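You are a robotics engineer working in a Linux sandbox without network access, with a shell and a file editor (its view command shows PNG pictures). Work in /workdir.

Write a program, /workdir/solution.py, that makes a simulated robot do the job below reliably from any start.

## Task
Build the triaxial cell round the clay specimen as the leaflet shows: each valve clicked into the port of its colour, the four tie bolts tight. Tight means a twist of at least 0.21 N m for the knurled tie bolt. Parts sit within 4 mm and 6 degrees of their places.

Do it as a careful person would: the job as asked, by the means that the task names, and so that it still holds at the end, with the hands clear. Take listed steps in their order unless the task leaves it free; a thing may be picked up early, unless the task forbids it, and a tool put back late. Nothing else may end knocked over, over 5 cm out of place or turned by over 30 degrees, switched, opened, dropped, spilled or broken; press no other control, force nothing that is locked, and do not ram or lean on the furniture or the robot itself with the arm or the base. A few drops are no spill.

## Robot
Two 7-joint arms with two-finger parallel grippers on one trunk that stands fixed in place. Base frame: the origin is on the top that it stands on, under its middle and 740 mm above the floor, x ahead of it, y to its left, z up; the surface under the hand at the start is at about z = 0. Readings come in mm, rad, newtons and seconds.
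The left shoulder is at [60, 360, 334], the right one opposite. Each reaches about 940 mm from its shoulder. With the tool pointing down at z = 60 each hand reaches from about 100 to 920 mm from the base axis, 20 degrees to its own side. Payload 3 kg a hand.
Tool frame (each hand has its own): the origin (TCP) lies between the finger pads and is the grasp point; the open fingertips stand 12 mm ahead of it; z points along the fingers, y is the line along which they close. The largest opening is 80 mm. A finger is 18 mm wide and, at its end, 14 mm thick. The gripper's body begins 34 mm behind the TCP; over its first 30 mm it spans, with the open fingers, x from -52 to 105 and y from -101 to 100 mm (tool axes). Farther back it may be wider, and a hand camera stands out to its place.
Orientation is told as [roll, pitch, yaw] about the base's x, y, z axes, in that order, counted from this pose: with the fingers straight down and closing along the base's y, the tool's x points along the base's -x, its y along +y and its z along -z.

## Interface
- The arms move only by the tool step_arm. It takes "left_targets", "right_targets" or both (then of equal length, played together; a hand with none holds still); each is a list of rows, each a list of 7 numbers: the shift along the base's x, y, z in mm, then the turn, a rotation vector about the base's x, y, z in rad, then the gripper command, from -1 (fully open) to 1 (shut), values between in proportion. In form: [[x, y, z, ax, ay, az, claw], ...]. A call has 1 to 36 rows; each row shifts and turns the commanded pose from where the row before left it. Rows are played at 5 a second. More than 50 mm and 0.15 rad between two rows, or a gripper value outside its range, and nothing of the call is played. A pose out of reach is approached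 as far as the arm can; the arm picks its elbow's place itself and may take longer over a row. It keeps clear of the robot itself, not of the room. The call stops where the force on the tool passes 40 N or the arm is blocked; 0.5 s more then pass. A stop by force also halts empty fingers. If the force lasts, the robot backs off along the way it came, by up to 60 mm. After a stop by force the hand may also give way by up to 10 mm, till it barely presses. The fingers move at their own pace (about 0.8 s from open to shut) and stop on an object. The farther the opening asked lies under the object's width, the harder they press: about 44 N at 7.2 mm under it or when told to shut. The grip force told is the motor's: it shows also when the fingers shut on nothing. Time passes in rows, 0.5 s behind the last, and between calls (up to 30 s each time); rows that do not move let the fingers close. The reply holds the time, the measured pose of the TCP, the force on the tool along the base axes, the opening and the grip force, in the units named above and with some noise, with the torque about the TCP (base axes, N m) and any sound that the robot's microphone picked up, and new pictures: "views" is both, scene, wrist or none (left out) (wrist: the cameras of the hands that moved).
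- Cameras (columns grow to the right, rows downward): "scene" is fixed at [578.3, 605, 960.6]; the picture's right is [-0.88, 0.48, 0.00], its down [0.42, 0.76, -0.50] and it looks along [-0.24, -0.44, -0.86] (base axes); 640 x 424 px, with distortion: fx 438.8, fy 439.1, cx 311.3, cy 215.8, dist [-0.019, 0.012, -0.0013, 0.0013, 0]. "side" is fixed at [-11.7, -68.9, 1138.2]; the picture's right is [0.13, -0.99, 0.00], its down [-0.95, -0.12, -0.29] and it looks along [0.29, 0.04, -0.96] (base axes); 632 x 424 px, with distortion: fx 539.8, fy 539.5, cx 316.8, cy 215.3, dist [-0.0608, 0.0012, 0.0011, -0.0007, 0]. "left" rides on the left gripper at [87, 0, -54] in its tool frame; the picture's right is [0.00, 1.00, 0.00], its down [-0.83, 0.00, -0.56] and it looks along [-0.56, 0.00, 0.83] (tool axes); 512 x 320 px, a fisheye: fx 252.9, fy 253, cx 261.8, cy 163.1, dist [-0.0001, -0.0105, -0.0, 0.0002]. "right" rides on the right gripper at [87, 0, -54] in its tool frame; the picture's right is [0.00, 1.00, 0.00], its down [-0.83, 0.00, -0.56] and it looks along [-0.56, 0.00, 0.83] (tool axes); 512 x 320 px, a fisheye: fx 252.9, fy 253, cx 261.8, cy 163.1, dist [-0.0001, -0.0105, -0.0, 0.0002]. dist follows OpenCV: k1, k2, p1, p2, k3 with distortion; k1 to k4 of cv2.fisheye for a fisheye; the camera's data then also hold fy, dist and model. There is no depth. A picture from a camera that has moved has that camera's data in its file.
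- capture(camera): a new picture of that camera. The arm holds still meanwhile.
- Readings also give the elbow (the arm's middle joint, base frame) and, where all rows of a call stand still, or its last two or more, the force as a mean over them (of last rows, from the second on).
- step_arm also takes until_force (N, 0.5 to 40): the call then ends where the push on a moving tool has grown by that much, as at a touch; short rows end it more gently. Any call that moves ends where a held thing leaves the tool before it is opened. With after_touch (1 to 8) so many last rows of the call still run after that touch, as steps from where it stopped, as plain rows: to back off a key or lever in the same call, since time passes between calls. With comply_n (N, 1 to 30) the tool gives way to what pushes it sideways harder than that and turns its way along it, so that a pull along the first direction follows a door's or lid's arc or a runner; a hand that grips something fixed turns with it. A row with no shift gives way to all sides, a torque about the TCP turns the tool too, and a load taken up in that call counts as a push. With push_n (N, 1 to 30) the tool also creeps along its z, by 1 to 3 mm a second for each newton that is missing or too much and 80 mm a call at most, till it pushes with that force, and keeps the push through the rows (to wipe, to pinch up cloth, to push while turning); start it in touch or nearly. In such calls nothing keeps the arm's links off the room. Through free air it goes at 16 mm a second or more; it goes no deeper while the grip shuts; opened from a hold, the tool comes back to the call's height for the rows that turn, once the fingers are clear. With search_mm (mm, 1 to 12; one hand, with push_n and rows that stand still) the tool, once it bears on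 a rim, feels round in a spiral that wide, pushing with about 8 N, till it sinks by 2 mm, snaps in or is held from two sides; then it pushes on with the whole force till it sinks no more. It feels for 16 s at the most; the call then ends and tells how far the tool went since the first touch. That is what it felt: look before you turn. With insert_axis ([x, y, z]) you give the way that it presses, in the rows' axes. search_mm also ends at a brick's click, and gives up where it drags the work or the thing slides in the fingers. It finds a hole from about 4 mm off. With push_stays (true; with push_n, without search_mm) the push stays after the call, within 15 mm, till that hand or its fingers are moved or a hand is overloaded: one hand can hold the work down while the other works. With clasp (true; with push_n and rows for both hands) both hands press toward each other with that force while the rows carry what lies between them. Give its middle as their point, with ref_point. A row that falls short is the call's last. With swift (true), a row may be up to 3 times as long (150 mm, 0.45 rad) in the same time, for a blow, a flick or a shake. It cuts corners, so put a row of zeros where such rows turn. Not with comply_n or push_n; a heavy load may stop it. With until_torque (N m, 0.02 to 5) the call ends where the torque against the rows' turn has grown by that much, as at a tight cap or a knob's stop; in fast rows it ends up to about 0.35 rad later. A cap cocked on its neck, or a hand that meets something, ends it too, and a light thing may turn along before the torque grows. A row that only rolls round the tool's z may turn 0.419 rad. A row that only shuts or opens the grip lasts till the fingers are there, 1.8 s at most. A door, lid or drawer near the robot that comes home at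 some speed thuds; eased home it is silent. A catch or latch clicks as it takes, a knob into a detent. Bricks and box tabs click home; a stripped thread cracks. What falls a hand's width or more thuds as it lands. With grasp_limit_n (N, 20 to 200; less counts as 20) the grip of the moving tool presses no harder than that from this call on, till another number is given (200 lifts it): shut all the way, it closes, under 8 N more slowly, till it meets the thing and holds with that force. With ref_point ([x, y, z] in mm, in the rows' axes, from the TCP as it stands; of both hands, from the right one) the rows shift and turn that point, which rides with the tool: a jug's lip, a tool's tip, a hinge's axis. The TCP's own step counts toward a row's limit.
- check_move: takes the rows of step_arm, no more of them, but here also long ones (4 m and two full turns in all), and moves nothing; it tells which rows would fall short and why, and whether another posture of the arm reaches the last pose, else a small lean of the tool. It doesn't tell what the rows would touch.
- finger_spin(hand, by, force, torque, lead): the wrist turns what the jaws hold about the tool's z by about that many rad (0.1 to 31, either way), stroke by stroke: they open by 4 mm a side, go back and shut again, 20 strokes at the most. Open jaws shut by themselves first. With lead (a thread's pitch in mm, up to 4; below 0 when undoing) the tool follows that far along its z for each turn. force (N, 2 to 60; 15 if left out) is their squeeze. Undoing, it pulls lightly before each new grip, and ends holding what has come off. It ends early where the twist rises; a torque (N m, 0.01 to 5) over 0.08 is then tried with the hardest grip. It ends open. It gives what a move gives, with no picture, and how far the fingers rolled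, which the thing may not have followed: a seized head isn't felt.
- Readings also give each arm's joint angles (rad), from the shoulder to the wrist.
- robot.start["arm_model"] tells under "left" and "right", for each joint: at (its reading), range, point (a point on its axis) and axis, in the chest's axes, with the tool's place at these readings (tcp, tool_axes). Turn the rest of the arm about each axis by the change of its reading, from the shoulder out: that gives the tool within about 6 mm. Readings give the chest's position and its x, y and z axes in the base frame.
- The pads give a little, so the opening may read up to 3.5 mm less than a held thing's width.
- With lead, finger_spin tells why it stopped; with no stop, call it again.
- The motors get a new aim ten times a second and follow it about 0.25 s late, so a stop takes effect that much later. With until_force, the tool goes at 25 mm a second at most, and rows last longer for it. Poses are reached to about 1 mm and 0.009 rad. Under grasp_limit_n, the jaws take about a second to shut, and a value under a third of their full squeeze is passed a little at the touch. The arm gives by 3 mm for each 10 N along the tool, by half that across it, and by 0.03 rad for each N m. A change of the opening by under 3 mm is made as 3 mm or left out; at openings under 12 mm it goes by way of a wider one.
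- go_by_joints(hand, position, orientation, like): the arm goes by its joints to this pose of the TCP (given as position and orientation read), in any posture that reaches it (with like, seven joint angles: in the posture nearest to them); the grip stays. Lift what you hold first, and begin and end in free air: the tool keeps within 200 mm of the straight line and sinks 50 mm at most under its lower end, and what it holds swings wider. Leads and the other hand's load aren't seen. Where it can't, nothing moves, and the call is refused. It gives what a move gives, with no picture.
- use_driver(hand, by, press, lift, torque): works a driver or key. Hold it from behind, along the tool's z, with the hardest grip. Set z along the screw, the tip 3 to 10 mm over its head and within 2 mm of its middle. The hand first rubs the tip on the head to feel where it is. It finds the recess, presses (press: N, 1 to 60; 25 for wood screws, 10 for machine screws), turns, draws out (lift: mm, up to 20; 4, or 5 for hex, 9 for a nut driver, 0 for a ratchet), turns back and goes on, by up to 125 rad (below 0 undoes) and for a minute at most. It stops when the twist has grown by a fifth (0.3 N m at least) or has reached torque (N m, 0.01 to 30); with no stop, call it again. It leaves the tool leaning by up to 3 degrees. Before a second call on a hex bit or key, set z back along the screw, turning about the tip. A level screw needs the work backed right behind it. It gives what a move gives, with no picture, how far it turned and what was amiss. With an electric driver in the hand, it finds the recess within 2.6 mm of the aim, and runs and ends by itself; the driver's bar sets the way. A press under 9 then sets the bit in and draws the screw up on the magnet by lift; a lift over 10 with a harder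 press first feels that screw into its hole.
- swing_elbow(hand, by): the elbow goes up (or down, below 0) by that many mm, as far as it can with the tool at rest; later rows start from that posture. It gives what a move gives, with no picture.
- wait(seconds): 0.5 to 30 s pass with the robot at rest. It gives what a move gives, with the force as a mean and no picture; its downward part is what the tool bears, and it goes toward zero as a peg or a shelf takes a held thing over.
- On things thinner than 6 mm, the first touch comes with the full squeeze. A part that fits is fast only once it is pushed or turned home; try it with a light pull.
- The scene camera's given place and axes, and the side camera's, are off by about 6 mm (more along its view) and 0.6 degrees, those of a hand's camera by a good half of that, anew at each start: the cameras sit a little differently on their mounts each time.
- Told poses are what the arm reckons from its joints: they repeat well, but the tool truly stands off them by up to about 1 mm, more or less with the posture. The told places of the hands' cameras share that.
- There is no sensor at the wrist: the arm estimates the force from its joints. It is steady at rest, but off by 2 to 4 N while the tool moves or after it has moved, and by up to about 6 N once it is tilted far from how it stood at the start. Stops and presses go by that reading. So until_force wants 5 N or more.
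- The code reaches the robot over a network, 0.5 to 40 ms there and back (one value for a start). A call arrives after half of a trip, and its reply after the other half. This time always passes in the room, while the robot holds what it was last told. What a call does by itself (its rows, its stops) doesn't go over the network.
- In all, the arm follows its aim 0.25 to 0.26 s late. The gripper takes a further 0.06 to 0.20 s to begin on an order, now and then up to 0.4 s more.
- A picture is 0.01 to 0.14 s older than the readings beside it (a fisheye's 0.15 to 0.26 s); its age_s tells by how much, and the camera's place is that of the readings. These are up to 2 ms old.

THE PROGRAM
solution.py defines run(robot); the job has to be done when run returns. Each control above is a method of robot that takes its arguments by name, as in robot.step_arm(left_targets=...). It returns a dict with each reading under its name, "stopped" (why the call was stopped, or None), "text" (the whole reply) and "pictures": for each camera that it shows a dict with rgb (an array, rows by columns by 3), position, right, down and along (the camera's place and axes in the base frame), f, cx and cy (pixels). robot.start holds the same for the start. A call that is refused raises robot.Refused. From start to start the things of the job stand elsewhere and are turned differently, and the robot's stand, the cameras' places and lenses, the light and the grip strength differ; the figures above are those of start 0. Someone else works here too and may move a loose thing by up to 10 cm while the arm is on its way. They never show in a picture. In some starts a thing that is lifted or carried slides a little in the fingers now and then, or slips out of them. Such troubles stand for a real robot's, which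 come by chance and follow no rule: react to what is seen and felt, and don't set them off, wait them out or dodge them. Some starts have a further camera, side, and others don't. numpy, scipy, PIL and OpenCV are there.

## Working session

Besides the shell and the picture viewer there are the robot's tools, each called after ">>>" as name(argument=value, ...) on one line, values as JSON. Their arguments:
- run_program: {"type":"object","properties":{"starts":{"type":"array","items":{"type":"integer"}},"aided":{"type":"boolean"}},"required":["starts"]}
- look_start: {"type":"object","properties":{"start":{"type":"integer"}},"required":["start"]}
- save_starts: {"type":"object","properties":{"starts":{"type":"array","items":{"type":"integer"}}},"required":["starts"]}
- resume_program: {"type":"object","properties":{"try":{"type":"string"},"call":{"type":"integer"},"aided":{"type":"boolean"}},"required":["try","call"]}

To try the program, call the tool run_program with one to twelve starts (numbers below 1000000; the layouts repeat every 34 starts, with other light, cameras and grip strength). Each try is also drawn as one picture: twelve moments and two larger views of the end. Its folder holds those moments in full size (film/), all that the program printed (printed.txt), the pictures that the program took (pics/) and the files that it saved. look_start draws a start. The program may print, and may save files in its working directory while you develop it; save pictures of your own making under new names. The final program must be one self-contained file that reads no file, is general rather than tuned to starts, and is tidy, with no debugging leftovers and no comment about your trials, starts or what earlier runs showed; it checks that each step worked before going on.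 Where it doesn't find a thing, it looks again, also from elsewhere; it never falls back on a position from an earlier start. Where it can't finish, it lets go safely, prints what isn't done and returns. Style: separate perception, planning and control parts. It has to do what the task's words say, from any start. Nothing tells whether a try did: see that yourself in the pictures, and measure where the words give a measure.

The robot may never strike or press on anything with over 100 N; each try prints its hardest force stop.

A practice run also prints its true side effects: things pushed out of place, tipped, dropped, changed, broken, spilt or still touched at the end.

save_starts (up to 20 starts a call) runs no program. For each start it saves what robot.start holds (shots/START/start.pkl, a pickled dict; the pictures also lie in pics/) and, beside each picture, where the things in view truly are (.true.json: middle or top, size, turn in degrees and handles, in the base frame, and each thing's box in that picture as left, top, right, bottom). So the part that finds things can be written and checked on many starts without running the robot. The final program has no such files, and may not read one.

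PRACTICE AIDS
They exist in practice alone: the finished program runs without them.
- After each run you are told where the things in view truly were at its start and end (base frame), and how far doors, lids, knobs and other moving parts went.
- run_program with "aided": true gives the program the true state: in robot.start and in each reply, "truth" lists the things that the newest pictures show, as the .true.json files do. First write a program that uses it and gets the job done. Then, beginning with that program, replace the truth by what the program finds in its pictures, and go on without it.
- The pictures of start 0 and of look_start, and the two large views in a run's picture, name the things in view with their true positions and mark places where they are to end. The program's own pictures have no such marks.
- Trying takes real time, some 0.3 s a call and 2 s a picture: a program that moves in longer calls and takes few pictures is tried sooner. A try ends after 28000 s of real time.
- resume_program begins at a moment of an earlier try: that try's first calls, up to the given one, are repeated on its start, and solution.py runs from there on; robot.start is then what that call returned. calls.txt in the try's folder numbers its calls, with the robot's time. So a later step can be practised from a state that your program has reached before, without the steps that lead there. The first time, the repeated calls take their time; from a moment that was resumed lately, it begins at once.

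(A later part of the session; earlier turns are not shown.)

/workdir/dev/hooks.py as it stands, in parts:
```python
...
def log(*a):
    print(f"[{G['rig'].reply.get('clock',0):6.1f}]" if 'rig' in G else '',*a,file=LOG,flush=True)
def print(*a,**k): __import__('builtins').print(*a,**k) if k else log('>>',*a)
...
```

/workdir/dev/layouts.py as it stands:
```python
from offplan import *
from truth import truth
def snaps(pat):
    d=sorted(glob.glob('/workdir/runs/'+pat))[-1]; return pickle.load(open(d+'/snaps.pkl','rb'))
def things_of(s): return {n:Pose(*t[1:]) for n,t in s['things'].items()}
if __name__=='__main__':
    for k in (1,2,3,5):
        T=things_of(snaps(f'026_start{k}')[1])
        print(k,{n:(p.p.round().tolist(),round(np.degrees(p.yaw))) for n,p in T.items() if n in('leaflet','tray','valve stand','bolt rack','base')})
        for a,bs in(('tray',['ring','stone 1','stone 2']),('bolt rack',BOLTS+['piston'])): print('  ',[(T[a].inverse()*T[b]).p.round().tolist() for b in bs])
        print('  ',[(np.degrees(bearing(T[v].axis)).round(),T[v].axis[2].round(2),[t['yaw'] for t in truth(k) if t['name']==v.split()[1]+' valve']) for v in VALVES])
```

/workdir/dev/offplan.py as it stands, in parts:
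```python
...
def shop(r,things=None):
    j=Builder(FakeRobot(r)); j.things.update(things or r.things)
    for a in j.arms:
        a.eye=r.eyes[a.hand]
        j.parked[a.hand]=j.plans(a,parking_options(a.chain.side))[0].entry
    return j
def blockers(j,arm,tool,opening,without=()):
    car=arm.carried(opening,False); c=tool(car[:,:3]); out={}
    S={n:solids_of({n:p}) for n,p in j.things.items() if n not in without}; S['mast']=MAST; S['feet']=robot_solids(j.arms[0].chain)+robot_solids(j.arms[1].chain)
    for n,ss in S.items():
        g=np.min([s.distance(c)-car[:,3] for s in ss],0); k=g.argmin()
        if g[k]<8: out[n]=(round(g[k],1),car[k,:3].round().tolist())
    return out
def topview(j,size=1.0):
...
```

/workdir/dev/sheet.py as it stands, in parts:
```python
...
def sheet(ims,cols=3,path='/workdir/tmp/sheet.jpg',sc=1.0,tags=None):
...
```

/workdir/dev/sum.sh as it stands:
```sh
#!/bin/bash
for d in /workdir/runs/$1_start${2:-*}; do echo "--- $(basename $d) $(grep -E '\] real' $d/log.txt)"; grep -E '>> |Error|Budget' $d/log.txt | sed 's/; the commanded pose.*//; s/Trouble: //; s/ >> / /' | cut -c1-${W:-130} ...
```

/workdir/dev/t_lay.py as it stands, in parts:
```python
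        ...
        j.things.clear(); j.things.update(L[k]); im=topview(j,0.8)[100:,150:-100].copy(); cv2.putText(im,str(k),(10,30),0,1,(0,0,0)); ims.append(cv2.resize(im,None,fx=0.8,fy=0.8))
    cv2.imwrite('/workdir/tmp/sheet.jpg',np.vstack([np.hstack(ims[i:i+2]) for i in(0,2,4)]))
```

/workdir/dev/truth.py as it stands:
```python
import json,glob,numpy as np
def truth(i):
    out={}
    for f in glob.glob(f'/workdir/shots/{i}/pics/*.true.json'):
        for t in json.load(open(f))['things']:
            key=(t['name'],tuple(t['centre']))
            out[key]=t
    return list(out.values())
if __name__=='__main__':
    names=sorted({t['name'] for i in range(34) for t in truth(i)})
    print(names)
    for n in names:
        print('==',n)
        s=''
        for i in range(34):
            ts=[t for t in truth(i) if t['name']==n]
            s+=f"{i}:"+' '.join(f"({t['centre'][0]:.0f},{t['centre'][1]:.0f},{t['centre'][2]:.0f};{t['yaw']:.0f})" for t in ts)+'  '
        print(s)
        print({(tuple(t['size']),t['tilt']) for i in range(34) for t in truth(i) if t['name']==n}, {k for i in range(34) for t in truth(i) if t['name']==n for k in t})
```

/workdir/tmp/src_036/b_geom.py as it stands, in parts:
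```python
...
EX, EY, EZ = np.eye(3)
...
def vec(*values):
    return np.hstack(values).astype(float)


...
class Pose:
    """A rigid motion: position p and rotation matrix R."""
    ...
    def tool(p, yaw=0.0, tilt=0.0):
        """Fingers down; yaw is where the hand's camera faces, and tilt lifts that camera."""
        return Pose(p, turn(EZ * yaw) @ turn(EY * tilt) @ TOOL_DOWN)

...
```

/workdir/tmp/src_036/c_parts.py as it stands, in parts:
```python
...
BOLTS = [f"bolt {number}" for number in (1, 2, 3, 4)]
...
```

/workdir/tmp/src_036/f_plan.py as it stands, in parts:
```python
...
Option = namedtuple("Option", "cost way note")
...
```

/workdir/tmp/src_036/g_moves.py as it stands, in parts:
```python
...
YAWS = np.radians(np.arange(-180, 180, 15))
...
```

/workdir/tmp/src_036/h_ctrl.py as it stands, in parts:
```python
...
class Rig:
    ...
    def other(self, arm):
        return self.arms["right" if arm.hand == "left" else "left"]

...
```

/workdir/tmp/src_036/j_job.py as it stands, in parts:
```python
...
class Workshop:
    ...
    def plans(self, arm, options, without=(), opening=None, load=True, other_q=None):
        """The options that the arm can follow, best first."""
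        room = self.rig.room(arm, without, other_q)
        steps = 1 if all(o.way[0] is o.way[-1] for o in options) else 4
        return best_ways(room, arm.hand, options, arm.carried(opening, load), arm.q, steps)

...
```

>>> run_program(starts=[21,22,23,24,26,27,29,30], aided=true)

```text
start 21: the program ran to its end; ended at 1899 s after 1422 calls; force stops 0; side effects: none; picture: runs/036_start21/film.png
truly, at the start (base frame, mm): cell base middle [318.0, 63.0, 22.0], turned 90.0 degrees; porous stone middle [270.0, 301.0, 20.0], turned -90.0 degrees; porous stone middle [269.0, 231.0, 20.0], turned -90.0 degrees; clay specimen middle [146.0, 229.0, 38.0], turned -159.0 degrees; specimen top cap middle [473.0, -81.0, 11.0], turned -128.0 degrees; seal ring middle [271.0, 396.0, 20.0], turned -90.0 degrees; clear chamber middle [385.0, 329.0, 70.0], turned -180.0 degrees; top plate middle [399.0, -202.0, 23.0], turned 91.0 degrees; loading piston middle [288.0, -389.0, 64.0], turned -75.0 degrees; piston anvil middle [189.0, 23.0, 11.0], turned -148.0 degrees; red valve middle [312.0, -209.0, 9.0], turned -16.0 degrees; blue valve middle [449.0, 63.0, 9.0], turned 73.0 degrees; green valve middle [289.0, -120.0, 9.0], turned -67.0 degrees; yellow valve middle [169.0, 155.0, 9.0], turned 161.0 degrees; knurled tie bolt middle [336.0, -376.0, 102.0], turned -75.0 degrees; knurled tie bolt middle [385.0, -362.0, 102.0], turned -75.0 degrees
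truly, at the end (base frame, mm): cell base middle [314.0, 64.0, 22.0], turned 89.0 degrees; porous stone middle [290.0, 65.0, 47.0], turned -152.0 degrees; porous stone middle [292.0, 66.0, 129.0], turned -108.0 degrees; clay specimen middle [292.0, 64.0, 88.0], turned -71.0 degrees; seal ring middle [289.0, 65.0, 24.0], turned 59.0 degrees; clear chamber middle [290.0, 65.0, 97.0], turned 177.0 degrees; top plate middle [291.0, 65.0, 184.0], turned 88.0 degrees; loading piston middle [291.0, 65.0, 206.0], turned -89.0 degrees; piston anvil middle [291.0, 67.0, 263.0], turned -118.0 degrees; red valve middle [380.0, 5.0, 35.0], turned 135.0 degrees; blue valve middle [381.0, 43.0, 35.0], turned -168.0 degrees; green valve middle [382.0, 81.0, 35.0], turned 134.0 degrees; yellow valve middle [383.0, 119.0, 35.0], turned -167.0 degrees; knurled tie bolt middle [333.0, 19.0, 107.0], turned -96.0 degrees; knurled tie bolt middle [245.0, 22.0, 107.0], turned 88.0 degrees; knurled tie bolt middle [335.0, 107.0, 107.0], turned 7.0 degrees

start 22: the program ran to its end; ended at 1800 s after 1350 calls; force stops 1, the hardest at 40 N; side effects: none; picture: runs/036_start22/film.png
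truly, at the start (base frame, mm): cell base middle [317.0, 151.0, 22.0], turned -108.0 degrees; porous stone middle [226.0, 401.0, 20.0], turned -103.0 degrees; porous stone middle [210.0, 333.0, 20.0], turned -103.0 degrees; clay specimen middle [473.0, 234.0, 38.0], turned -139.0 degrees; specimen top cap middle [412.0, 322.0, 11.0], turned 68.0 degrees; seal ring middle [248.0, 493.0, 20.0], turned -103.0 degrees; clear chamber middle [552.0, 475.0, 70.0], turned 8.0 degrees; top plate middle [369.0, -52.0, 23.0], turned 179.0 degrees; loading piston middle [156.0, -220.0, 64.0], turned -105.0 degrees; piston anvil middle [153.0, 95.0, 11.0], turned -124.0 degrees; red valve middle [473.0, 133.0, 9.0], turned -19.0 degrees; blue valve middle [204.0, 4.0, 9.0], turned 164.0 degrees; green valve middle [462.0, 97.0, 9.0], turned 80.0 degrees; yellow valve middle [181.0, -108.0, 9.0], turned -9.0 degrees; knurled tie bolt middle [205.0, -233.0, 102.0], turned -105.0 degrees; knurled tie bolt middle [253.0, -246.0, 102.0], turned -105.0 degrees
truly, at the end (base frame, mm): cell base middle [316.0, 151.0, 22.0], turned -109.0 degrees; clay specimen middle [340.0, 143.0, 88.0], turned -125.0 degrees; seal ring middle [339.0, 143.0, 24.0], turned -60.0 degrees; clear chamber middle [339.0, 144.0, 97.0], turned -25.0 degrees; top plate middle [339.0, 144.0, 184.0], turned -109.0 degrees; loading piston middle [338.0, 144.0, 206.0], turned -104.0 degrees; piston anvil middle [338.0, 144.0, 263.0], turned 161.0 degrees; red valve middle [271.0, 228.0, 35.0], turned -144.0 degrees; blue valve middle [258.0, 192.0, 35.0], turned -108.0 degrees; green valve middle [246.0, 156.0, 35.0], turned -77.0 degrees; yellow valve middle [233.0, 120.0, 35.0], turned 178.0 degrees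; knurled tie bolt middle [395.0, 170.0, 107.0], turned -89.0 degrees; knurled tie bolt middle [283.0, 116.0, 107.0], turned -57.0 degrees; knurled tie bolt middle [366.0, 87.0, 107.0], turned -19.0 degrees; knurled tie bolt middle [312.0, 199.0, 107.0], turned -118.0 degrees

start 23: the program ran to its end; ended at 1832 s after 1346 calls; force stops 0; side effects: none; picture: runs/036_start23/film.png
truly, at the start (base frame, mm): cell base middle [296.0, -16.0, 22.0], turned -87.0 degrees; porous stone middle [262.0, 259.0, 20.0], turned -88.0 degrees; porous stone middle [265.0, 189.0, 20.0], turned -88.0 degrees; clay specimen middle [396.0, 149.0, 38.0], turned 57.0 degrees; specimen top cap middle [432.0, -45.0, 11.0], turned 22.0 degrees; seal ring middle [259.0, 354.0, 20.0], turned -88.0 degrees; clear chamber middle [433.0, 308.0, 70.0], turned -168.0 degrees; top plate middle [316.0, -173.0, 23.0], turned -94.0 degrees; loading piston middle [299.0, -385.0, 64.0], turned -98.0 degrees; piston anvil middle [114.0, 52.0, 11.0], turned -13.0 degrees; red valve middle [167.0, -88.0, 9.0], turned -161.0 degrees; blue valve middle [300.0, -288.0, 9.0], turned -105.0 degrees; green valve middle [435.0, -261.0, 9.0], turned 4.0 degrees; yellow valve middle [452.0, -114.0, 9.0], turned 33.0 degrees; knurled tie bolt middle [348.0, -391.0, 102.0], turned -98.0 degrees; knurled tie bolt middle [398.0, -398.0, 102.0], turned -98.0 degrees
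truly, at the end (base frame, mm): cell base middle [293.0, -13.0, 22.0], turned -90.0 degrees; clay specimen middle [317.0, -13.0, 88.0], turned 81.0 degrees; seal ring middle [318.0, -13.0, 24.0], turned -75.0 degrees; clear chamber middle [318.0, -13.0, 97.0], turned 173.0 degrees; top plate middle [317.0, -13.0, 184.0], turned -90.0 degrees; loading piston middle [317.0, -12.0, 206.0], turned -84.0 degrees; piston anvil middle [317.0, -11.0, 263.0], turned -38.0 degrees; red valve middle [225.0, 44.0, 36.0], turned 178.0 degrees; blue valve middle [225.0, 6.0, 35.0], turned 84.0 degrees; green valve middle [226.0, -32.0, 35.0], turned 164.0 degrees; yellow valve middle [226.0, -70.0, 36.0], turned -114.0 degrees; knurled tie bolt middle [273.0, 31.0, 107.0], turned 133.0 degrees; knurled tie bolt middle [362.0, -56.0, 107.0], turned -116.0 degrees; knurled tie bolt middle [274.0, -57.0, 107.0], turned -108.0 degrees; knurled tie bolt middle [361.0, 32.0, 107.0], turned -48.0 degrees

start 24: the program ran to its end; ended at 1138 s after 843 calls; force stops 0; side effects: none; picture: runs/036_start24/film.png
truly, at the start (base frame, mm): cell base middle [267.0, 140.0, 22.0], turned 97.0 degrees; porous stone middle [233.0, 386.0, 20.0], turned -71.0 degrees; porous stone middle [255.0, 319.0, 20.0], turned -71.0 degrees; clay specimen middle [433.0, 1.0, 38.0], turned -29.0 degrees; specimen top cap middle [377.0, 289.0, 11.0], turned 118.0 degrees; seal ring middle [202.0, 476.0, 20.0], turned -71.0 degrees; clear chamber middle [412.0, 615.0, 70.0], turned -45.0 degrees; top plate middle [460.0, 135.0, 23.0], turned 95.0 degrees; loading piston middle [215.0, -231.0, 64.0], turned -98.0 degrees; piston anvil middle [307.0, -140.0, 11.0], turned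 55.0 degrees; red valve middle [483.0, -91.0, 9.0], turned 23.0 degrees; blue valve middle [494.0, -172.0, 9.0], turned 78.0 degrees; green valve middle [350.0, -84.0, 9.0], turned -50.0 degrees; yellow valve middle [147.0, -31.0, 9.0], turned 159.0 degrees; knurled tie bolt middle [264.0, -238.0, 102.0], turned -98.0 degrees; knurled tie bolt middle [314.0, -245.0, 102.0], turned -98.0 degrees
truly, at the end (base frame, mm): cell base middle [266.0, 138.0, 22.0], turned 98.0 degrees; clay specimen middle [242.0, 134.0, 88.0], turned -29.0 degrees; seal ring middle [242.0, 135.0, 25.0], turned -131.0 degrees; clear chamber middle [242.0, 134.0, 97.0], turned -89.0 degrees; top plate middle [242.0, 135.0, 184.0], turned 98.0 degrees; loading piston middle [215.0, -231.0, 64.0], turned -98.0 degrees; piston anvil middle [307.0, -140.0, 11.0], turned 55.0 degrees; red valve middle [341.0, 91.0, 35.0], turned 167.0 degrees; blue valve middle [336.0, 129.0, 36.0], turned 104.0 degrees; green valve middle [331.0, 166.0, 35.0], turned 165.0 degrees; yellow valve middle [326.0, 204.0, 36.0], turned 150.0 degrees; knurled tie bolt middle [205.0, 86.0, 114.0], turned -160.0 degrees; knurled tie bolt middle [280.0, 185.0, 114.0], turned -6.0 degrees; knurled tie bolt middle [292.0, 97.0, 108.0], turned -153.0 degrees; knurled tie bolt middle [193.0, 173.0, 114.0], turned 14.0 degrees

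start 26: the program ran to its end; ended at 2032 s after 1556 calls; force stops 1, the hardest at 45 N; side effects: none; picture: runs/036_start26/film.png
truly, at the start (base frame, mm): cell base middle [416.0, 85.0, 22.0], turned -159.0 degrees; porous stone middle [212.0, 419.0, 20.0], turned -103.0 degrees; porous stone middle [196.0, 351.0, 20.0], turned -103.0 degrees; clay specimen middle [503.0, 430.0, 38.0], turned 143.0 degrees; specimen top cap middle [393.0, 341.0, 11.0], turned -147.0 degrees; seal ring middle [233.0, 512.0, 20.0], turned -103.0 degrees; clear chamber middle [385.0, 459.0, 70.0], turned 23.0 degrees; top plate middle [427.0, -109.0, 23.0], turned 4.0 degrees; loading piston middle [146.0, -221.0, 64.0], turned -98.0 degrees; piston anvil middle [135.0, -62.0, 11.0], turned -3.0 degrees; red valve middle [164.0, 246.0, 9.0], turned -149.0 degrees; blue valve middle [198.0, -35.0, 9.0], turned -174.0 degrees; green valve middle [270.0, 123.0, 9.0], turned 56.0 degrees; yellow valve middle [516.0, -102.0, 9.0], turned -89.0 degrees; knurled tie bolt middle [196.0, -228.0, 102.0], turned -98.0 degrees; knurled tie bolt middle [245.0, -235.0, 102.0], turned -98.0 degrees
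truly, at the end (base frame, mm): cell base middle [413.0, 87.0, 22.0], turned -161.0 degrees; porous stone middle [420.0, 65.0, 47.0], turned -16.0 degrees; porous stone middle [421.0, 64.0, 129.0], turned -105.0 degrees; clay specimen middle [419.0, 65.0, 88.0], turned 81.0 degrees; specimen top cap middle [421.0, 64.0, 143.0], turned -103.0 degrees; seal ring middle [420.0, 64.0, 24.0], turned -44.0 degrees; clear chamber middle [420.0, 65.0, 97.0], turned 6.0 degrees; top plate middle [421.0, 64.0, 184.0], turned 19.0 degrees; loading piston middle [420.0, 65.0, 206.0], turned -24.0 degrees; piston anvil middle [420.0, 66.0, 262.0], turned 42.0 degrees; red valve middle [445.0, 170.0, 35.0], turned -122.0 degrees; blue valve middle [409.0, 157.0, 35.0], turned -151.0 degrees; green valve middle [373.0, 145.0, 35.0], turned -166.0 degrees; yellow valve middle [337.0, 133.0, 35.0], turned -137.0 degrees; knurled tie bolt middle [393.0, 8.0, 107.0], turned -86.0 degrees; knurled tie bolt middle [365.0, 92.0, 107.0], turned -74.0 degrees

start 27: the program ran to its end; ended at 1746 s after 1327 calls; force stops 0; side effects: none; picture: runs/036_start27/film.png
truly, at the start (base frame, mm): cell base middle [379.0, 174.0, 22.0], turned -95.0 degrees; porous stone middle [251.0, 379.0, 20.0], turned -82.0 degrees; porous stone middle [260.0, 309.0, 20.0], turned -82.0 degrees; clay specimen middle [241.0, 223.0, 38.0], turned -92.0 degrees; specimen top cap middle [357.0, 432.0, 11.0], turned -103.0 degrees; seal ring middle [238.0, 473.0, 20.0], turned -82.0 degrees; clear chamber middle [595.0, 475.0, 70.0], turned -103.0 degrees; top plate middle [437.0, -12.0, 23.0], turned 15.0 degrees; loading piston middle [175.0, -199.0, 64.0], turned -111.0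 degrees; piston anvil middle [471.0, -162.0, 11.0], turned -49.0 degrees; red valve middle [391.0, -114.0, 9.0], turned -125.0 degrees; blue valve middle [182.0, 134.0, 9.0], turned 170.0 degrees; green valve middle [315.0, -17.0, 9.0], turned -92.0 degrees; yellow valve middle [245.0, 47.0, 9.0], turned -73.0 degrees; knurled tie bolt middle [222.0, -217.0, 102.0], turned -111.0 degrees; knurled tie bolt middle [269.0, -235.0, 102.0], turned -111.0 degrees
truly, at the end (base frame, mm): cell base middle [377.0, 175.0, 22.0], turned -97.0 degrees; porous stone middle [400.0, 173.0, 47.0], turned -130.0 degrees; clay specimen middle [401.0, 173.0, 88.0], turned -109.0 degrees; seal ring middle [400.0, 172.0, 24.0], turned -160.0 degrees; clear chamber middle [401.0, 172.0, 97.0], turned -121.0 degrees; top plate middle [400.0, 172.0, 184.0], turned 83.0 degrees; loading piston middle [400.0, 172.0, 209.0], turned -66.0 degrees; piston anvil middle [399.0, 173.0, 266.0], turned -79.0 degrees; red valve middle [316.0, 240.0, 35.0], turned -52.0 degrees; blue valve middle [312.0, 202.0, 35.0], turned -123.0 degrees; green valve middle [307.0, 165.0, 35.0], turned 163.0 degrees; yellow valve middle [302.0, 127.0, 35.0], turned -109.0 degrees; knurled tie bolt middle [362.0, 221.0, 107.0], turned -121.0 degrees; knurled tie bolt middle [352.0, 134.0, 107.0], turned -60.0 degrees; knurled tie bolt middle [450.0, 211.0, 107.0], turned -83.0 degrees; knurled tie bolt middle [439.0, 123.0, 107.0], turned -25.0 degrees

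start 29: the program ran to its end; ended at 1844 s after 1405 calls; force stops 1, the hardest at 40 N; side effects: none; picture: runs/036_start29/film.png
truly, at the start (base frame, mm): cell base middle [209.0, 8.0, 22.0], turned 15.0 degrees; porous stone middle [248.0, 229.0, 20.0], turned -90.0 degrees; porous stone middle [248.0, 159.0, 20.0], turned -90.0 degrees; clay specimen middle [118.0, 181.0, 38.0], turned 40.0 degrees; specimen top cap middle [262.0, 426.0, 11.0], turned 48.0 degrees; seal ring middle [248.0, 324.0, 20.0], turned -90.0 degrees; clear chamber middle [413.0, 351.0, 70.0], turned -173.0 degrees; top plate middle [460.0, 76.0, 23.0], turned 0.0 degrees; loading piston middle [327.0, -328.0, 64.0], turned -106.0 degrees; piston anvil middle [356.0, -232.0, 11.0], turned -25.0 degrees; red valve middle [164.0, -211.0, 9.0], turned -166.0 degrees; blue valve middle [392.0, -39.0, 9.0], turned 59.0 degrees; green valve middle [245.0, -431.0, 9.0], turned -108.0 degrees; yellow valve middle [474.0, -158.0, 9.0], turned 65.0 degrees; knurled tie bolt middle [376.0, -342.0, 102.0], turned -106.0 degrees; knurled tie bolt middle [424.0, -355.0, 102.0], turned -106.0 degrees
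truly, at the end (base frame, mm): cell base middle [208.0, 9.0, 22.0], turned 14.0 degrees; seal ring middle [202.0, 32.0, 24.0], turned -61.0 degrees; clear chamber middle [201.0, 32.0, 97.0], turned 156.0 degrees; top plate middle [202.0, 32.0, 184.0], turned 13.0 degrees; loading piston middle [202.0, 31.0, 206.0], turned -76.0 degrees; piston anvil middle [359.0, -265.0, 13.0], turned 6.0 degrees; red valve middle [169.0, -71.0, 35.0], turned 179.0 degrees; blue valve middle [206.0, -62.0, 35.0], turned 149.0 degrees; green valve middle [242.0, -53.0, 35.0], turned 122.0 degrees; yellow valve middle [279.0, -44.0, 35.0], turned 162.0 degrees; knurled tie bolt middle [255.0, 0.0, 107.0], turned -165.0 degrees; knurled tie bolt middle [149.0, 64.0, 107.0], turned 41.0 degrees; knurled tie bolt middle [170.0, -21.0, 107.0], turned -9.0 degrees; knurled tie bolt middle [234.0, 85.0, 107.0], turned 117.0 degrees

start 30: the program ran to its end; ended at 602 s after 455 calls; force stops 0; side effects: wj stone0 is still touched; picture: runs/036_start30/film.png
truly, at the start (base frame, mm): cell base middle [287.0, 152.0, 22.0], turned 4.0 degrees; porous stone middle [194.0, 378.0, 20.0], turned -95.0 degrees; porous stone middle [188.0, 308.0, 20.0], turned -95.0 degrees; clay specimen middle [408.0, 172.0, 38.0], turned 6.0 degrees; specimen top cap middle [413.0, 246.0, 11.0], turned -133.0 degrees; seal ring middle [203.0, 473.0, 20.0], turned -95.0 degrees; clear chamber middle [374.0, 514.0, 70.0], turned 174.0 degrees; top plate middle [407.0, -55.0, 23.0], turned 111.0 degrees; loading piston middle [229.0, -209.0, 64.0], turned -93.0 degrees; piston anvil middle [345.0, -312.0, 11.0], turned 14.0 degrees; red valve middle [232.0, -9.0, 9.0],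 turned 8.0 degrees; blue valve middle [156.0, -114.0, 9.0], turned -169.0 degrees; green valve middle [154.0, 145.0, 9.0], turned 134.0 degrees; yellow valve middle [151.0, -48.0, 9.0], turned 115.0 degrees; knurled tie bolt middle [279.0, -212.0, 102.0], turned -93.0 degrees; knurled tie bolt middle [329.0, -214.0, 102.0], turned -93.0 degrees
truly, at the end (base frame, mm): cell base middle [287.0, 152.0, 22.0], turned 4.0 degrees; porous stone middle [287.0, 175.0, 81.0], turned -96.0 degrees; porous stone middle [188.0, 308.0, 20.0], turned -95.0 degrees; clay specimen middle [408.0, 172.0, 38.0], turned 6.0 degrees; specimen top cap middle [413.0, 246.0, 11.0], turned -133.0 degrees; seal ring middle [285.0, 175.0, 25.0], turned 157.0 degrees; clear chamber middle [374.0, 514.0, 70.0], turned 174.0 degrees; top plate middle [407.0, -55.0, 23.0], turned 111.0 degrees; loading piston middle [229.0, -209.0, 64.0], turned -93.0 degrees; piston anvil middle [345.0, -312.0, 11.0], turned 14.0 degrees; red valve middle [235.0, 79.0, 35.0], turned -120.0 degrees; blue valve middle [274.0, 83.0, 35.0], turned -165.0 degrees; green valve middle [312.0, 86.0, 36.0], turned -149.0 degrees; yellow valve middle [349.0, 89.0, 36.0], turned -161.0 degrees; knurled tie bolt middle [279.0, -212.0, 102.0], turned -93.0 degrees; knurled tie bolt middle [329.0, -214.0, 102.0], turned -93.0 degrees
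```

```bash
cd /workdir && dev/sum.sh 036
```

```text
--- 036_start21 [1898.6] real 2341 cpu 165
[1892.4] The cell is built.
--- 036_start22 [1800.3] real 2244 cpu 153
[1794.2] The cell is built.
--- 036_start23 [1831.9] real 2188 cpu 155
[ 357.3] the left hand was stopped: stopped in row 4 (left hand): the held thing left the tool
[ 640.7] the right arm was stopped on its way: stopped (right hand): the held thing left the tool
[ 893.5] the right hand was stopped: stopped in row 5 (right hand): the held thing left the tool
[1825.8] The cell is built.
--- 036_start24 [1137.6] real 1255 cpu 135
[1122.0] no hand has room to turn the bolt 2.
[1124.7] no hand has room to turn the bolt 2.
[1127.4] no hand has room to turn the bolt 2.
[1130.0] no hand has room to turn the bolt 2.
[1130.0] Stopped: no hand has room to turn the bolt 2. Not done: tightening, piston, anvil
--- 036_start26 [2032.1] real 2371 cpu 155
[ 632.2] the valve blue does not click.
[ 660.7] the valve blue does not click.
[ 687.2] the valve blue does not click.
[1188.4] the left hand was stopped: stopped in row 1 (left hand): the force on the tool passed its limit at 45 N (the readings are
[2026.2] The cell is built.
--- 036_start27 [1746.0] real 2099 cpu 140
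[1739.7] The cell is built.
--- 036_start29 [1843.8] real 2397 cpu 144
[ 353.8] the right arm was stopped on its way: stopped (right hand): the held thing left the tool
[ 918.8] the bolt 3 has not caught its thread.
[ 985.5] the bolt 3 has not caught its thread.
[1800.1] the left hand was stopped: stopped in row 5 (left hand): the held thing left the tool
[1826.1] no hand has room at the anvil.
[1830.8] no hand has room at the anvil.
[1832.8] no hand has room at the anvil.
[1834.9] no hand has room at the anvil.
[1837.0] no hand has room at the anvil.
[1837.0] Stopped: no hand has room at the anvil. Not done: anvil
--- 036_start30 [ 601.6] real 632 cpu 92
[ 539.2] the right hand has no room.
[ 553.0] something is in the way of the stone 1.
[ 561.9] something is in the way of the stone 1.
[ 571.4] something is in the way of the stone 1.
[ 579.4] something is in the way of the stone 1.
[ 589.5] something is in the way of the stone 1.
[ 589.5] Stopped: something is in the way of the stone 1. Not done: stone 1, specimen, stone 2, cap, chamber, plate, bolt 1, bolt 
[ 592.4] the right hand has no room.
[ 597.0] the right hand has no room.
[ 601.6] the right hand has no room.
[ 601.6] The arms could not be taken back to their places of rest.
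```

```bash
cd /workdir && f(){ grep -v "grasp_limit\|best_for_either [lrN]" runs/036_start$1/log.txt | awk -F'[][]' -v a=$2 -v b=$3 '$2>=a && $2<=b' | cut -c1-${4:-200}; }; f 30 500 562; echo; f 27 1660 1705
```

```text
[ 507.8]    held ring #55 q0.87 n150 moved [-1.48 -0.16 -0.15 -0.13 -0.71  0.03] err [-0.3  0.3 -0.4] tilt 0.8/0 before err [-1.7 -0.3 -0.6] tilt 0.1/0
[ 507.8]    around base #55 q0.97 n177 moved [0.1 0.3 0. ] err [-0.1 -0.2 -0. ] tilt 0.0/0 yaw 0.6
[ 511.2]    held ring #56 q0.85 n150 moved [ 0.09 -0.1  -0.07 -0.04  0.08 -0.  ] err [ 0.  -0.1  0.6] tilt 0.4/1 before err [0.  0.  0.5] tilt 0.4/1
[ 511.2]    around base #56 q0.94 n156 moved [ 0.2 -0.1  0. ] err [ 0.1 -0.4 -0. ] tilt 0.0/0 yaw 0.6
[ 512.4]     step_arm {'until_force': 8} L p=[306.4, 138.8, 60.8] F=[1.5, -0.6, 0.2] Tz=0.02 w=6.6 g=32.5 
[ 512.4]    lower short 0.5 end off [0.2 0.3 0.3] end [285.4 175.9  47.8]
[ 514.3]     step_arm {'until_force': 6} L p=[306.2, 138.6, 50.2] F=[0.1, -0.4, 0.2] Tz=0.1 w=6.6 g=32.6 
[ 514.3]    lower short 0.2 end off [-0.1  0.1 -0. ] end [285.2 175.7  37.2]
[ 515.4]     step_arm {'until_force': 6.0} L p=[306.2, 138.9, 47.1] F=[0.2, -1.2, 0.5] Tz=0.12 w=6.6 g=32.4 
[ 515.4]    lower short 0.6 end off [-0.1  0.4  0.4] end [285.2 176.   34.1]
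[ 518.4]    around base #57 q0.98 n226 moved [0.1 0.2 0. ] err [ 0.2 -0.2 -0. ] tilt 0.0/0 yaw 0.6
[ 518.4]    around ring #57 q0.88 n96 moved [-0.  -0.5  0. ] err [ 0.2  0.6 -0.5] tilt 0.0/0
[ 518.4]    inspect ring ok
[ 518.4] == stack stone 1
[ 518.4]    best_for_either ('stone 1', None)
[ 518.4]    best_for_either ('stone 1', 'right cost 10.2 own 3.6')
[ 518.4]    best_for_either ('stone 1', None)
[ 518.4]    best_for_either ('stone 1', 'right cost 10.2 own 3.6')
[ 534.0]    around stone 1 #58 q0.86 n126 moved [ 0.5 -0.2  0. ] err [ 0.3 -0.1  0.2] tilt 0.0/0
[ 536.8]     step_arm {'until_force': 9} R p=[197.4, 376.2, 24.5] F=[0.8, -1.1, 0.9] Tz=-0.05 w=51.7 g=0.0 
[ 539.2] == set_aside
[ 539.2] >> Trouble: the right hand has no room.
[ 539.2] == recover
[ 541.8] == stack stone 1
[ 547.5]    held stone 1 #59 q0.96 n78 moved [-0.83  0.   -0.04 -0.02 -0.29  0.01] err [-0.4 -0.   0.2] tilt 0.5/1 before err [ 0.1 -0.3 -0.3] tilt 0.2/1
[ 547.5]    around base #59 q0.88 n212 moved [ 0.7 -0.6  0. ] err [ 0.8 -0.8 -0. ] tilt 0.0/0 yaw 0.4
[ 551.7]    held stone 1 #60 q1.00 n78 moved [ 0.01  0.02 -0.02 -0.03  0.01  0.02] err [-0.8  0.9 -0.3] tilt 0.3/0 before err [-0.8  1.  -0.3] tilt 0.2/0
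[ 551.7]    around base #60 q0.92 n222 moved [-0.2  0.2  0. ] err [ 0.7 -0.6 -0. ] tilt 0.0/0 yaw 0.4
[ 553.0]     step_arm {'until_force': 6} R p=[290.1, 173.2, 57.9] F=[1.6, -0.2, 0.5] Tz=-0.14 w=36.7 g=29.0 @ 3 (right hand): touch
[ 553.0]    lower short 3.4 end off [ 0.7 -0.1  3.4] end [286.6 175.2  50.9]
[ 553.0] >> Trouble: something is in the way of the stone 1.
[ 553.0] == recover
[ 555.9] == stack stone 1
[ 557.8]    held stone 1 #61 q1.00 n78 moved [ 0.08 -0.01 -0.02  0.   -0.   -0.  ] err [-0.9  0.6 -0.4] tilt 0.3/0 before err [-1.   0.6 -0.3] tilt 0.3/0
[ 557.8]    around base #61 q0.89 n220 moved [0.1 0.  0. ] err [ 0.8 -0.6 -0. ] tilt 0.0/0 yaw 0.4
[ 560.5]    held stone 1 #62 q1.00 n78 moved [-0.01  0.02 -0.03 -0.01 -0.01  0.01] err [-0.8  0.9 -0.2] tilt 0.3/0 before err [-0.8  1.  -0.2] tilt 0.4/0
[ 560.5]    around base #62 q0.90 n222 moved [0.1 0.1 0. ] err [ 0.9 -0.4 -0. ] tilt 0.0/0 yaw 0.4
[ 561.9]     step_arm {'until_force': 6} R p=[289.8, 173.0, 57.7] F=[0.7, -1.4, 0.0] Tz=-0.12 w=36.7 g=28.8 @ 3 (right hand): touch
[ 561.9]    lower short 3.2 end off [ 0.3 -0.5  3.2] end [286.3 175.   50.7]
[ 561.9] >> Trouble: something is in the way of the stone 1.
[ 561.9] == recover

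[1660.0]    draw_tight angle 0.21 z 11.7 [([362.0, 221.0, 107.0], -121.0), ([352.0, 134.0, 107.0], -60.0)]
[1660.0] == fit_piston piston
[1660.0]    best_for_either ('piston', 'left cost 1.7 own 1.2')
[1660.0]    best_for_either ('piston', 'left cost 1.7 own 1.2')
[1668.0]    around piston #108 q0.67 n69 moved [ 0.9 -1.3  0. ] err [ 0.8  0.  -0.5] tilt 0.0/0
[1673.4]     step_arm {'until_force': 9} L p=[175.4, -199.3, 111.7] F=[0.7, -1.3, -0.6] Tz=0.04 w=28.3 g=0.0 
[1681.6]    held piston #109 q0.92 n84 moved [-0.02 -0.15 -0.03  0.02 -0.   -0.  ] err [0.5 0.8 0.2] tilt 0.2/0 before err [0.6 0.8 0.2] tilt 0.2/0
[1681.6]    around plate #109 q0.78 n158 moved [0.1 1.2 0. ] err [0.5 0.4 0. ] tilt 0.0/0 yaw 0.5
[1681.6]    measure refit base #109 q1.00 n10 moved [-0.1 -0.2  0. ] err [-0.2  0.4  0. ] tilt 0.0/0 yaw -0.2
[1683.7]    held piston #110 q0.90 n84 moved [-0.02  0.05 -0.02 -0.03 -0.    0.  ] err [ 0.3  0.4 -0.7] tilt 0.4/0 before err [ 0.3  0.4 -0.7] tilt 0.4/0
[1683.7]    around plate #110 q0.80 n159 moved [-0.  -0.1  0. ] err [0.5 0.3 0. ] tilt 0.0/0 yaw 0.2
[1683.7]    measure refit base #110 q0.99 n23 moved [-0.2 -0.2  0. ] err [-0.3  0.4  0. ] tilt 0.0/0 yaw -0.3
[1687.9]     step_arm {'until_force': 7} L p=[411.3, 172.3, 312.5] F=[1.0, -1.0, 0.8] Tz=0.12 w=11.9 g=40.6 @ 13 (left hand): touch
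[1687.9]    lower short -0.1 end off [ 0.  -0.3 -0.1] end [411.6 172.  206.9]
[1688.6]    gauge 0.4 held [ 16.07  -0.09 104.78]
[1691.4]     step_arm {'until_force': 6.0} L p=[399.9, 172.5, 307.1] F=[1.0, -0.8, 0.0] Tz=0.13 w=11.9 g=40.9 
[1691.4]    lower short 0.6 end off [-0.4 -0.2  0.6] end [400.1 172.1 201.1]
[1691.4]    dab in at [-0.39 -0.2   0.  ]
[1697.7]     step_arm {'until_force': 6} L p=[399.5, 172.4, 258.3] F=[5.6, -0.9, -1.3] Tz=0.1 w=11.9 g=41.4 @ 4 (left hand): touch
[1697.7]    lower short 3.8 end off [ 0.3 -0.   3.8] end [400.6 172.4 152.3]
[1704.2] == fit_anvil anvil
[1704.2]    best_for_either ('anvil', 'right cost 0.4 own 0.0')
[1704.2]    best_for_either ('anvil', 'right cost 0.4 own 0.0')
```

```bash
cd /workdir/dev && cat > t_a.py <<'EOF'
from layouts import *
ims=[]
for k in(24,29,30):
    r=Run(f'036_start{k}'); j=shop(r); im=topview(j,0.8)[100:,150:-100].copy(); cv2.putText(im,str(k),(10,30),0,1,(0,0,0)); ims.append(cv2.resize(im,None,fx=0.75,fy=0.75))
    if k==24:
        for n in BOLTS:
            head=vec(j.things[n].p[:2],203); print(n,head)
            for yaw in YAWS[::2]: print('   ',round(np.degrees(yaw)),{a:float(b[0]) for a,b in blockers(j,j.arms[0],Pose.tool(head,yaw),38,[n]).items()},[len(j.plans(a,[Option(0,[Pose.tool(head,yaw),Pose.tool(head+45*EZ,yaw)],None)],[n],38,other_q=j.parked[j.rig.other(a).hand])) for a in j.arms]) if n=='bolt 2' else 0
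    if k==29: print(j.things['anvil'].p,j.things['anvil'].axis,j.things['bolt rack'].p)
cv2.imwrite('/workdir/tmp/sheet.jpg',np.vstack([np.hstack(ims[:2]),np.hstack([ims[2],ims[2]*0])]))
EOF
python3 t_a.py
```

```text
bolt 1 [290.88  99.67 203.  ]
bolt 2 [191.56 172.57 203.  ]
    -180 {} [0, 1]
    -150 {} [0, 0]
    -120 {'plate': 7.6} [0, 0]
    -90 {} [0, 1]
    -60 {} [0, 0]
    -30 {} [0, 0]
    0 {} [0, 1]
    30 {} [0, 0]
    60 {'plate': 7.6} [0, 0]
    90 {} [0, 1]
    120 {} [0, 1]
    150 {} [0, 1]
bolt 3 [275.61 186.71 203.  ]
bolt 4 [204.02  84.39 203.  ]
[255.38  62.94  35.  ] [-0.27  0.96  0.  ] [ 423.74 -355.7     0.  ]
```

View /workdir/tmp/sheet.jpg

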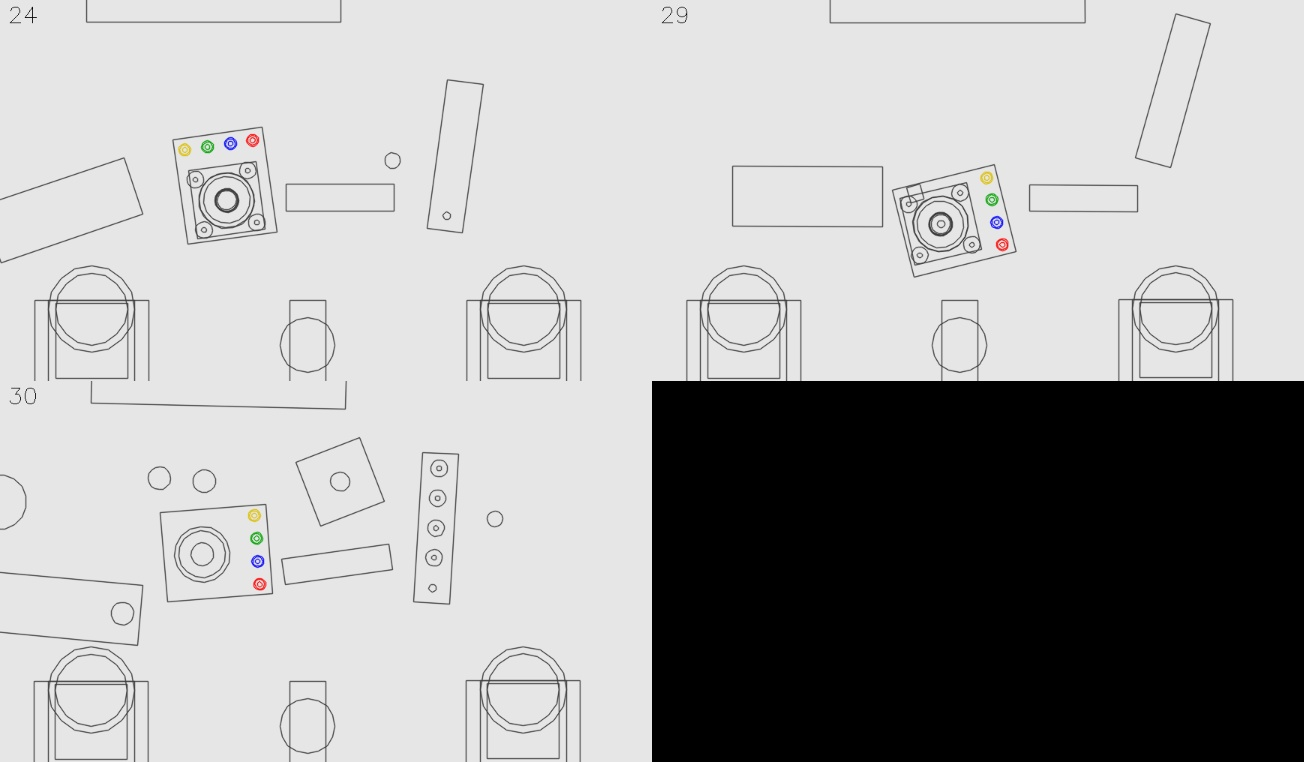

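```bash
cd /workdir && cat > dev/f.sh <<'EOF'
#!/bin/bash
# usage: f.sh run from to [width]
grep -v "grasp_limit\|best_for_either [lrN]\|measure refit" /workdir/runs/$1/log.txt | awk -F'[][]' -v a=$2 -v b=$3 '$2>=a && $2<=b' | sed 's/step_arm //; s/until_force/uf/; s/  */ /g' | cut -c1-${4:-170}
EOF
chmod +x dev/f.sh; dev/f.sh 036_start29 1795 1827; echo; dev/f.sh 036_start26 610 633;  dev/f.sh 036_start26 690 790 | grep -A30 "fit_valve valve blue" | head -20; echo;  dev/f.sh 036_start26 1170 1195 230
```

```text
[1796.4] {'uf': 9} L p=[356.2, -232.9, 15.8] F=[0.0, 0.8, -1.8] Tz=0.24 w=40.0 g=0.1 head pan, tilt: [-0.148, 1.1]
[1800.1] {} L p=[356.2, -232.6, 89.5] F=[-0.2, 0.7, -2.2] Tz=0.16 w=6.9 g=0.1 head pan, tilt: [-0.148, 1.1] | | @ 5 (left hand): the held thing left the tool; the command
[1800.1] >> Trouble: the left hand was stopped: stopped in row 5 (left hand): the held thing left the tool; the commanded pose is now the measured one.
[1800.1] == recover
[1801.1] wait {'seconds': 0.5} L p=[356.3, -232.6, 89.5] F=[-0.4, 0.5, -2.3] Tz=0.18 w=0.0 g=0.8 head pan, tilt: [-0.148, 1.1]
[1802.2] {} L p=[356.3, -232.5, 89.4] F=[-0.4, 0.6, -2.3] Tz=0.2 w=36.0 g=0.0 head pan, tilt: [-0.148, 1.1]
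[1802.9] {} L p=[356.3, -232.7, 91.4] F=[-0.5, 0.4, -1.8] Tz=0.23 w=36.0 g=0.1 head pan, tilt: [-0.148, 1.1]
[1803.9] wait {'seconds': 0.5} R p=[259.0, -740.4, 430.7] F=[2.6, 0.4, -0.9] Tz=-0.04 w=38.5 g=0.1 head pan, tilt: [-0.148, 1.1]
[1803.9] == seek anvil
[1805.3] go_by_joints {} L p=[595.3, 25.8, 201.6] F=[-0.6, 0.1, -2.0] Tz=0.22 w=36.0 g=0.0 head pan, tilt: [-0.148, 1.1]
[1806.5] go_by_joints {} L p=[639.0, 351.6, 312.2] F=[0.0, -0.4, -1.5] Tz=0.21 w=36.0 g=0.0 head pan, tilt: [-0.148, 1.1]
[1809.0] go_by_joints {} L p=[262.3, 738.0, 429.7] F=[-0.7, 0.4, -3.2] Tz=0.17 w=36.0 g=0.0 head pan, tilt: [-0.148, 1.1]
[1810.3] {} R p=[259.3, -740.2, 430.3] F=[0.7, 1.3, -0.3] Tz=0.06 w=79.6 g=0.1 head pan, tilt: [-0.148, 1.1]
[1812.4] go_by_joints {} R p=[422.6, -487.1, 324.1] F=[1.1, 2.0, -0.4] Tz=0.07 w=79.6 g=0.0 head pan, tilt: [-0.148, 1.1]
[1813.8] go_by_joints {} R p=[348.6, -233.1, 217.8] F=[1.0, 0.5, 2.0] Tz=-0.18 w=79.6 g=0.0 head pan, tilt: [-0.148, 1.1]
[1814.8] wait {'seconds': 0.5} R p=[348.4, -233.1, 218.5] F=[0.3, 1.0, 0.5] Tz=-0.14 w=79.6 g=0.1 head pan, tilt: [-0.148, 1.1]
[1816.3] go_by_joints {} L p=[261.4, 738.0, 429.6] F=[-0.2, -0.1, -2.7] Tz=0.3 w=36.0 g=0.0 head pan, tilt: [-0.148, 1.1]
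[1817.7] {} R p=[348.6, -233.1, 217.7] F=[1.4, 1.3, 0.7] Tz=-0.02 w=79.6 g=0.0 head pan, tilt: [-0.148, 1.1]
[1819.7] go_by_joints {} R p=[380.9, -233.5, 217.5] F=[0.1, 1.5, -2.6] Tz=-0.14 w=79.6 g=0.1 head pan, tilt: [-0.148, 1.1]
[1820.7] wait {'seconds': 0.5} R p=[380.9, -233.5, 217.5] F=[0.1, 1.5, -2.7] Tz=-0.14 w=79.6 g=0.0 head pan, tilt: [-0.148, 1.1]
[1821.4] go_by_joints {} L p=[261.5, 738.0, 429.5] F=[-0.1, 0.0, -2.6] Tz=0.31 w=36.0 g=0.0 head pan, tilt: [-0.148, 1.1]
[1822.1] {} R p=[380.9, -233.5, 217.5] F=[0.1, 1.5, -2.6] Tz=-0.14 w=79.6 g=0.1 head pan, tilt: [-0.148, 1.1]
[1825.1] go_by_joints {} R p=[381.8, -232.2, 218.1] F=[1.2, 1.2, 0.2] Tz=0.08 w=79.6 g=0.1 head pan, tilt: [-0.148, 1.1]
[1826.1] wait {'seconds': 0.5} R p=[381.6, -232.1, 217.9] F=[1.1, 1.2, 0.1] Tz=0.07 w=79.6 g=0.1 head pan, tilt: [-0.148, 1.1]
[1826.1] around anvil #119 q0.63 n20 moved [ 0.1 -0.2 0. ] err [-106.5 338.5 22. ] tilt 90.0/90
[1826.1] find anvil [255.38 62.94 35. ] err [-106.5 338.5 22. ] tilt 90.0/90
[1826.1] == fit_anvil anvil
[1826.1] best_for_either ('anvil', None)
[1826.1] best_for_either ('anvil', None)
[1826.1] best_for_either ('anvil', None)
[1826.1] best_for_either ('anvil', None)
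[1826.1] >> Trouble: no hand has room at the anvil.
[1826.1] == recover

[ 611.6] {'uf': 6.0} L p=[408.5, 155.3, 69.3] F=[-0.3, 0.6, 1.0] Tz=0.04 w=18.5 g=43.9 @ 5 (left hand): touch
[ 611.6] lower short 2.6 end off [0.7 1. 2.6] end [411.5 157.9 23.1]
[ 615.6] {'uf': 6.0} L p=[405.1, 154.4, 69.3] F=[1.1, 2.7, 2.0] Tz=-0.08 w=18.5 g=44.0 @ 5 (left hand): touch
[ 615.6] lower short 2.6 end off [0.5 0.3 2.6] end [408.1 157. 23.1]
[ 620.3] {'uf': 6.0} L p=[407.4, 154.0, 69.3] F=[0.2, 1.8, 3.5] Tz=-0.04 w=18.5 g=43.8 @ 5 (left hand): touch
[ 620.3] lower short 2.6 end off [-0.3 -0. 2.6] end [410.4 156.6 23.1]
[ 625.0] {'uf': 6.0} L p=[404.5, 152.8, 69.0] F=[-0.8, 0.5, 2.5] Tz=-0.14 w=18.5 g=43.9 @ 5 (left hand): touch
[ 625.0] lower short 2.3 end off [0.5 0.1 2.3] end [407.5 155.4 22.8]
[ 625.0] dab in at [-2.05 -0.52 0. ]
[ 632.2] press False L p=[405.7, 153.1, 64.4] F=[3.4, 12.1, 33.7] Tz=-0.16 w=18.5 g=43.8 short 6.2
[ 632.2] >> Trouble: the valve blue does not click.
[ 632.2] == recover
[ 702.0] == fit_valve valve blue
[ 702.0] best_for_either ('valve blue', 'right cost 0.7 own 0.0')
[ 702.0] best_for_either ('valve blue', 'right cost 0.7 own 0.0')
[ 720.3] around valve blue #64 q0.65 n139 moved [ 0.2 -0.1 0. ] err [ 0. -0.8 0.3] tilt 85.0/84
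[ 724.1] {'uf': 9} R p=[448.3, 261.8, 13.0] F=[0.2, 0.1, 2.8] Tz=0.22 w=27.6 g=0.2 
[ 727.1] == hand_over
[ 728.1] held valve blue #65 q0.85 n61 moved [-0.71 -0.03 -0.27 0. 0.65 0.01] err [ 0.8 -0.6 0.3] tilt 85.7/86 before err [ 0.1 -0.9 0.3] tilt 85.0/86
[ 733.2] held valve blue #66 q0.79 n61 moved [-0.13 0.01 0.14 -0. -0.49 0.01] err [ 0.3 -0.5 0.1] tilt 58.7/59 before err [ 0.3 -0.6 -0. ] tilt 59.2/59
[ 740.1] measure hand_over valve blue #67 q0.80 n84 moved [-0.2 0.3 -0.1] err [-0.4 0. -0.3] tilt 58.6/59
[ 742.6] {'uf': 9} L p=[329.4, 0.4, 298.9] F=[-1.9, 2.6, 3.4] Tz=0.2 w=32.4 g=0.0 
[ 757.0] held valve blue #68 q0.92 n68 moved [ 0.09 -0.57 0.01 0.11 0.1 -0. ] err [-0.5 0. -0.1] tilt 0.3/1 before err [-0.2 -0.4 -0.1] tilt 0.2/1
[ 757.0] around base #68 q0.90 n344 moved [ 0. -0. 0.] err [-0.5 0.7 -0. ] tilt 0.0/0 yaw -0.4
[ 759.8] held valve blue #69 q0.95 n68 moved [-0.22 -0.03 0. 0.03 -0.2 0. ] err [-1. 0.6 0.4] tilt 0.4/1 before err [-0.8 0.7 0.4] tilt 0.3/1
[ 759.8] around base #69 q0.88 n301 moved [-0. -0.1 0. ] err [-0.5 0.6 -0. ] tilt 0.0/0 yaw -0.3
[ 762.7] {'uf': 6.0} L p=[409.6, 155.3, 64.1] F=[-0.4, 2.6, 1.6] Tz=0.0 w=18.5 g=44.2 @ 6 (left hand): touch
[ 762.7] lower short 0.8 end off [ 0.2 -0.4 0.8] end [409.5 155.6 19. ]
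[ 762.7] dab in at [ 0.2 -0.38 0. ]
[ 767.8] {} L p=[409.7, 155.1, 56.3] F=[-2.7, 7.7, 14.4] Tz=0.17 w=18.5 g=44.5 heard: snap
[ 767.8] press True L p=[409.7, 155.1, 56.3] F=[-2.7, 7.7, 14.4] Tz=0.17 w=18.5 g=44.5 short -0.8
[ 770.3] == stack ring

[1173.9] {'uf': 6.0} L p=[395.8, 7.3, 352.5] F=[-1.4, 2.1, 2.7] Tz=0.18 w=27.6 g=43.7 
[1173.9] lower short -1.0 end off [-0.2 -0.2 -1. ] end [396.2 7.5 168.5]
[1173.9] dab in at [-0.13 -0.24 -0. ]
[1176.4] {'uf': 10} L p=[395.7, 7.6, 307.3] F=[-0.6, 2.3, 1.8] Tz=0.15 w=27.6 g=44.3 
[1176.4] lower short 0.9 end off [-0.2 0.3 0.9] end [396.5 7.7 123.3]
[1179.0] {'uf': 10} L p=[395.9, 7.3, 260.6] F=[-0.9, 1.5, 0.5] Tz=0.19 w=27.6 g=43.6 
[1179.0] lower short 0.7 end off [-0.5 0.4 0.7] end [396.5 7.6 76.6]
[1181.5] {'uf': 10} L p=[396.0, 7.2, 213.2] F=[-1.7, 1.2, 1.2] Tz=0.24 w=27.6 g=44.1 
[1181.5] lower short -0.1 end off [-0.4 0.3 -0.1] end [396.8 7.3 29.2]
[1184.5] {'uf': 7} L p=[395.6, 7.5, 202.1] F=[2.0, -5.3, -0.7] Tz=0.19 w=27.1 g=43.4 @ 9 (left hand): touch
[1184.5] lower short -3.9 end off [-0.6 1.5 -3.9] end [399. 6. 18.1]
[1185.3] gauge -3.4 held [ 53.44 2.24 172.52]
[1188.4] {} L p=[397.0, 7.1, 201.8] F=[1.3, -4.7, -11.9] Tz=0.19 w=26.9 g=44.1 @ 1 (left hand): the force on the tool passed its limit at 45 N (the readings are from after the stop); the commanded pose is now the measured one
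[1188.4] >> Trouble: the left hand was stopped: stopped in row 1 (left hand): the force on the tool passed its limit at 45 N (the readings are from after the stop); the commanded pose is now the measured one.
[1189.5] {'uf': 6.0} L p=[396.9, 7.1, 201.8] F=[-2.4, 0.5, -4.0] Tz=0.21 w=26.9 g=43.6 @ 3 (left hand): touch
[1189.5] is_held_down True
[1192.6] == insert_bolt bolt 3
[1192.6] best_for_either ('bolt 3', 'left cost 0.4 own 0.0')
[1192.6] best_for_either ('bolt 3', 'left cost 0.4 own 0.0')
```

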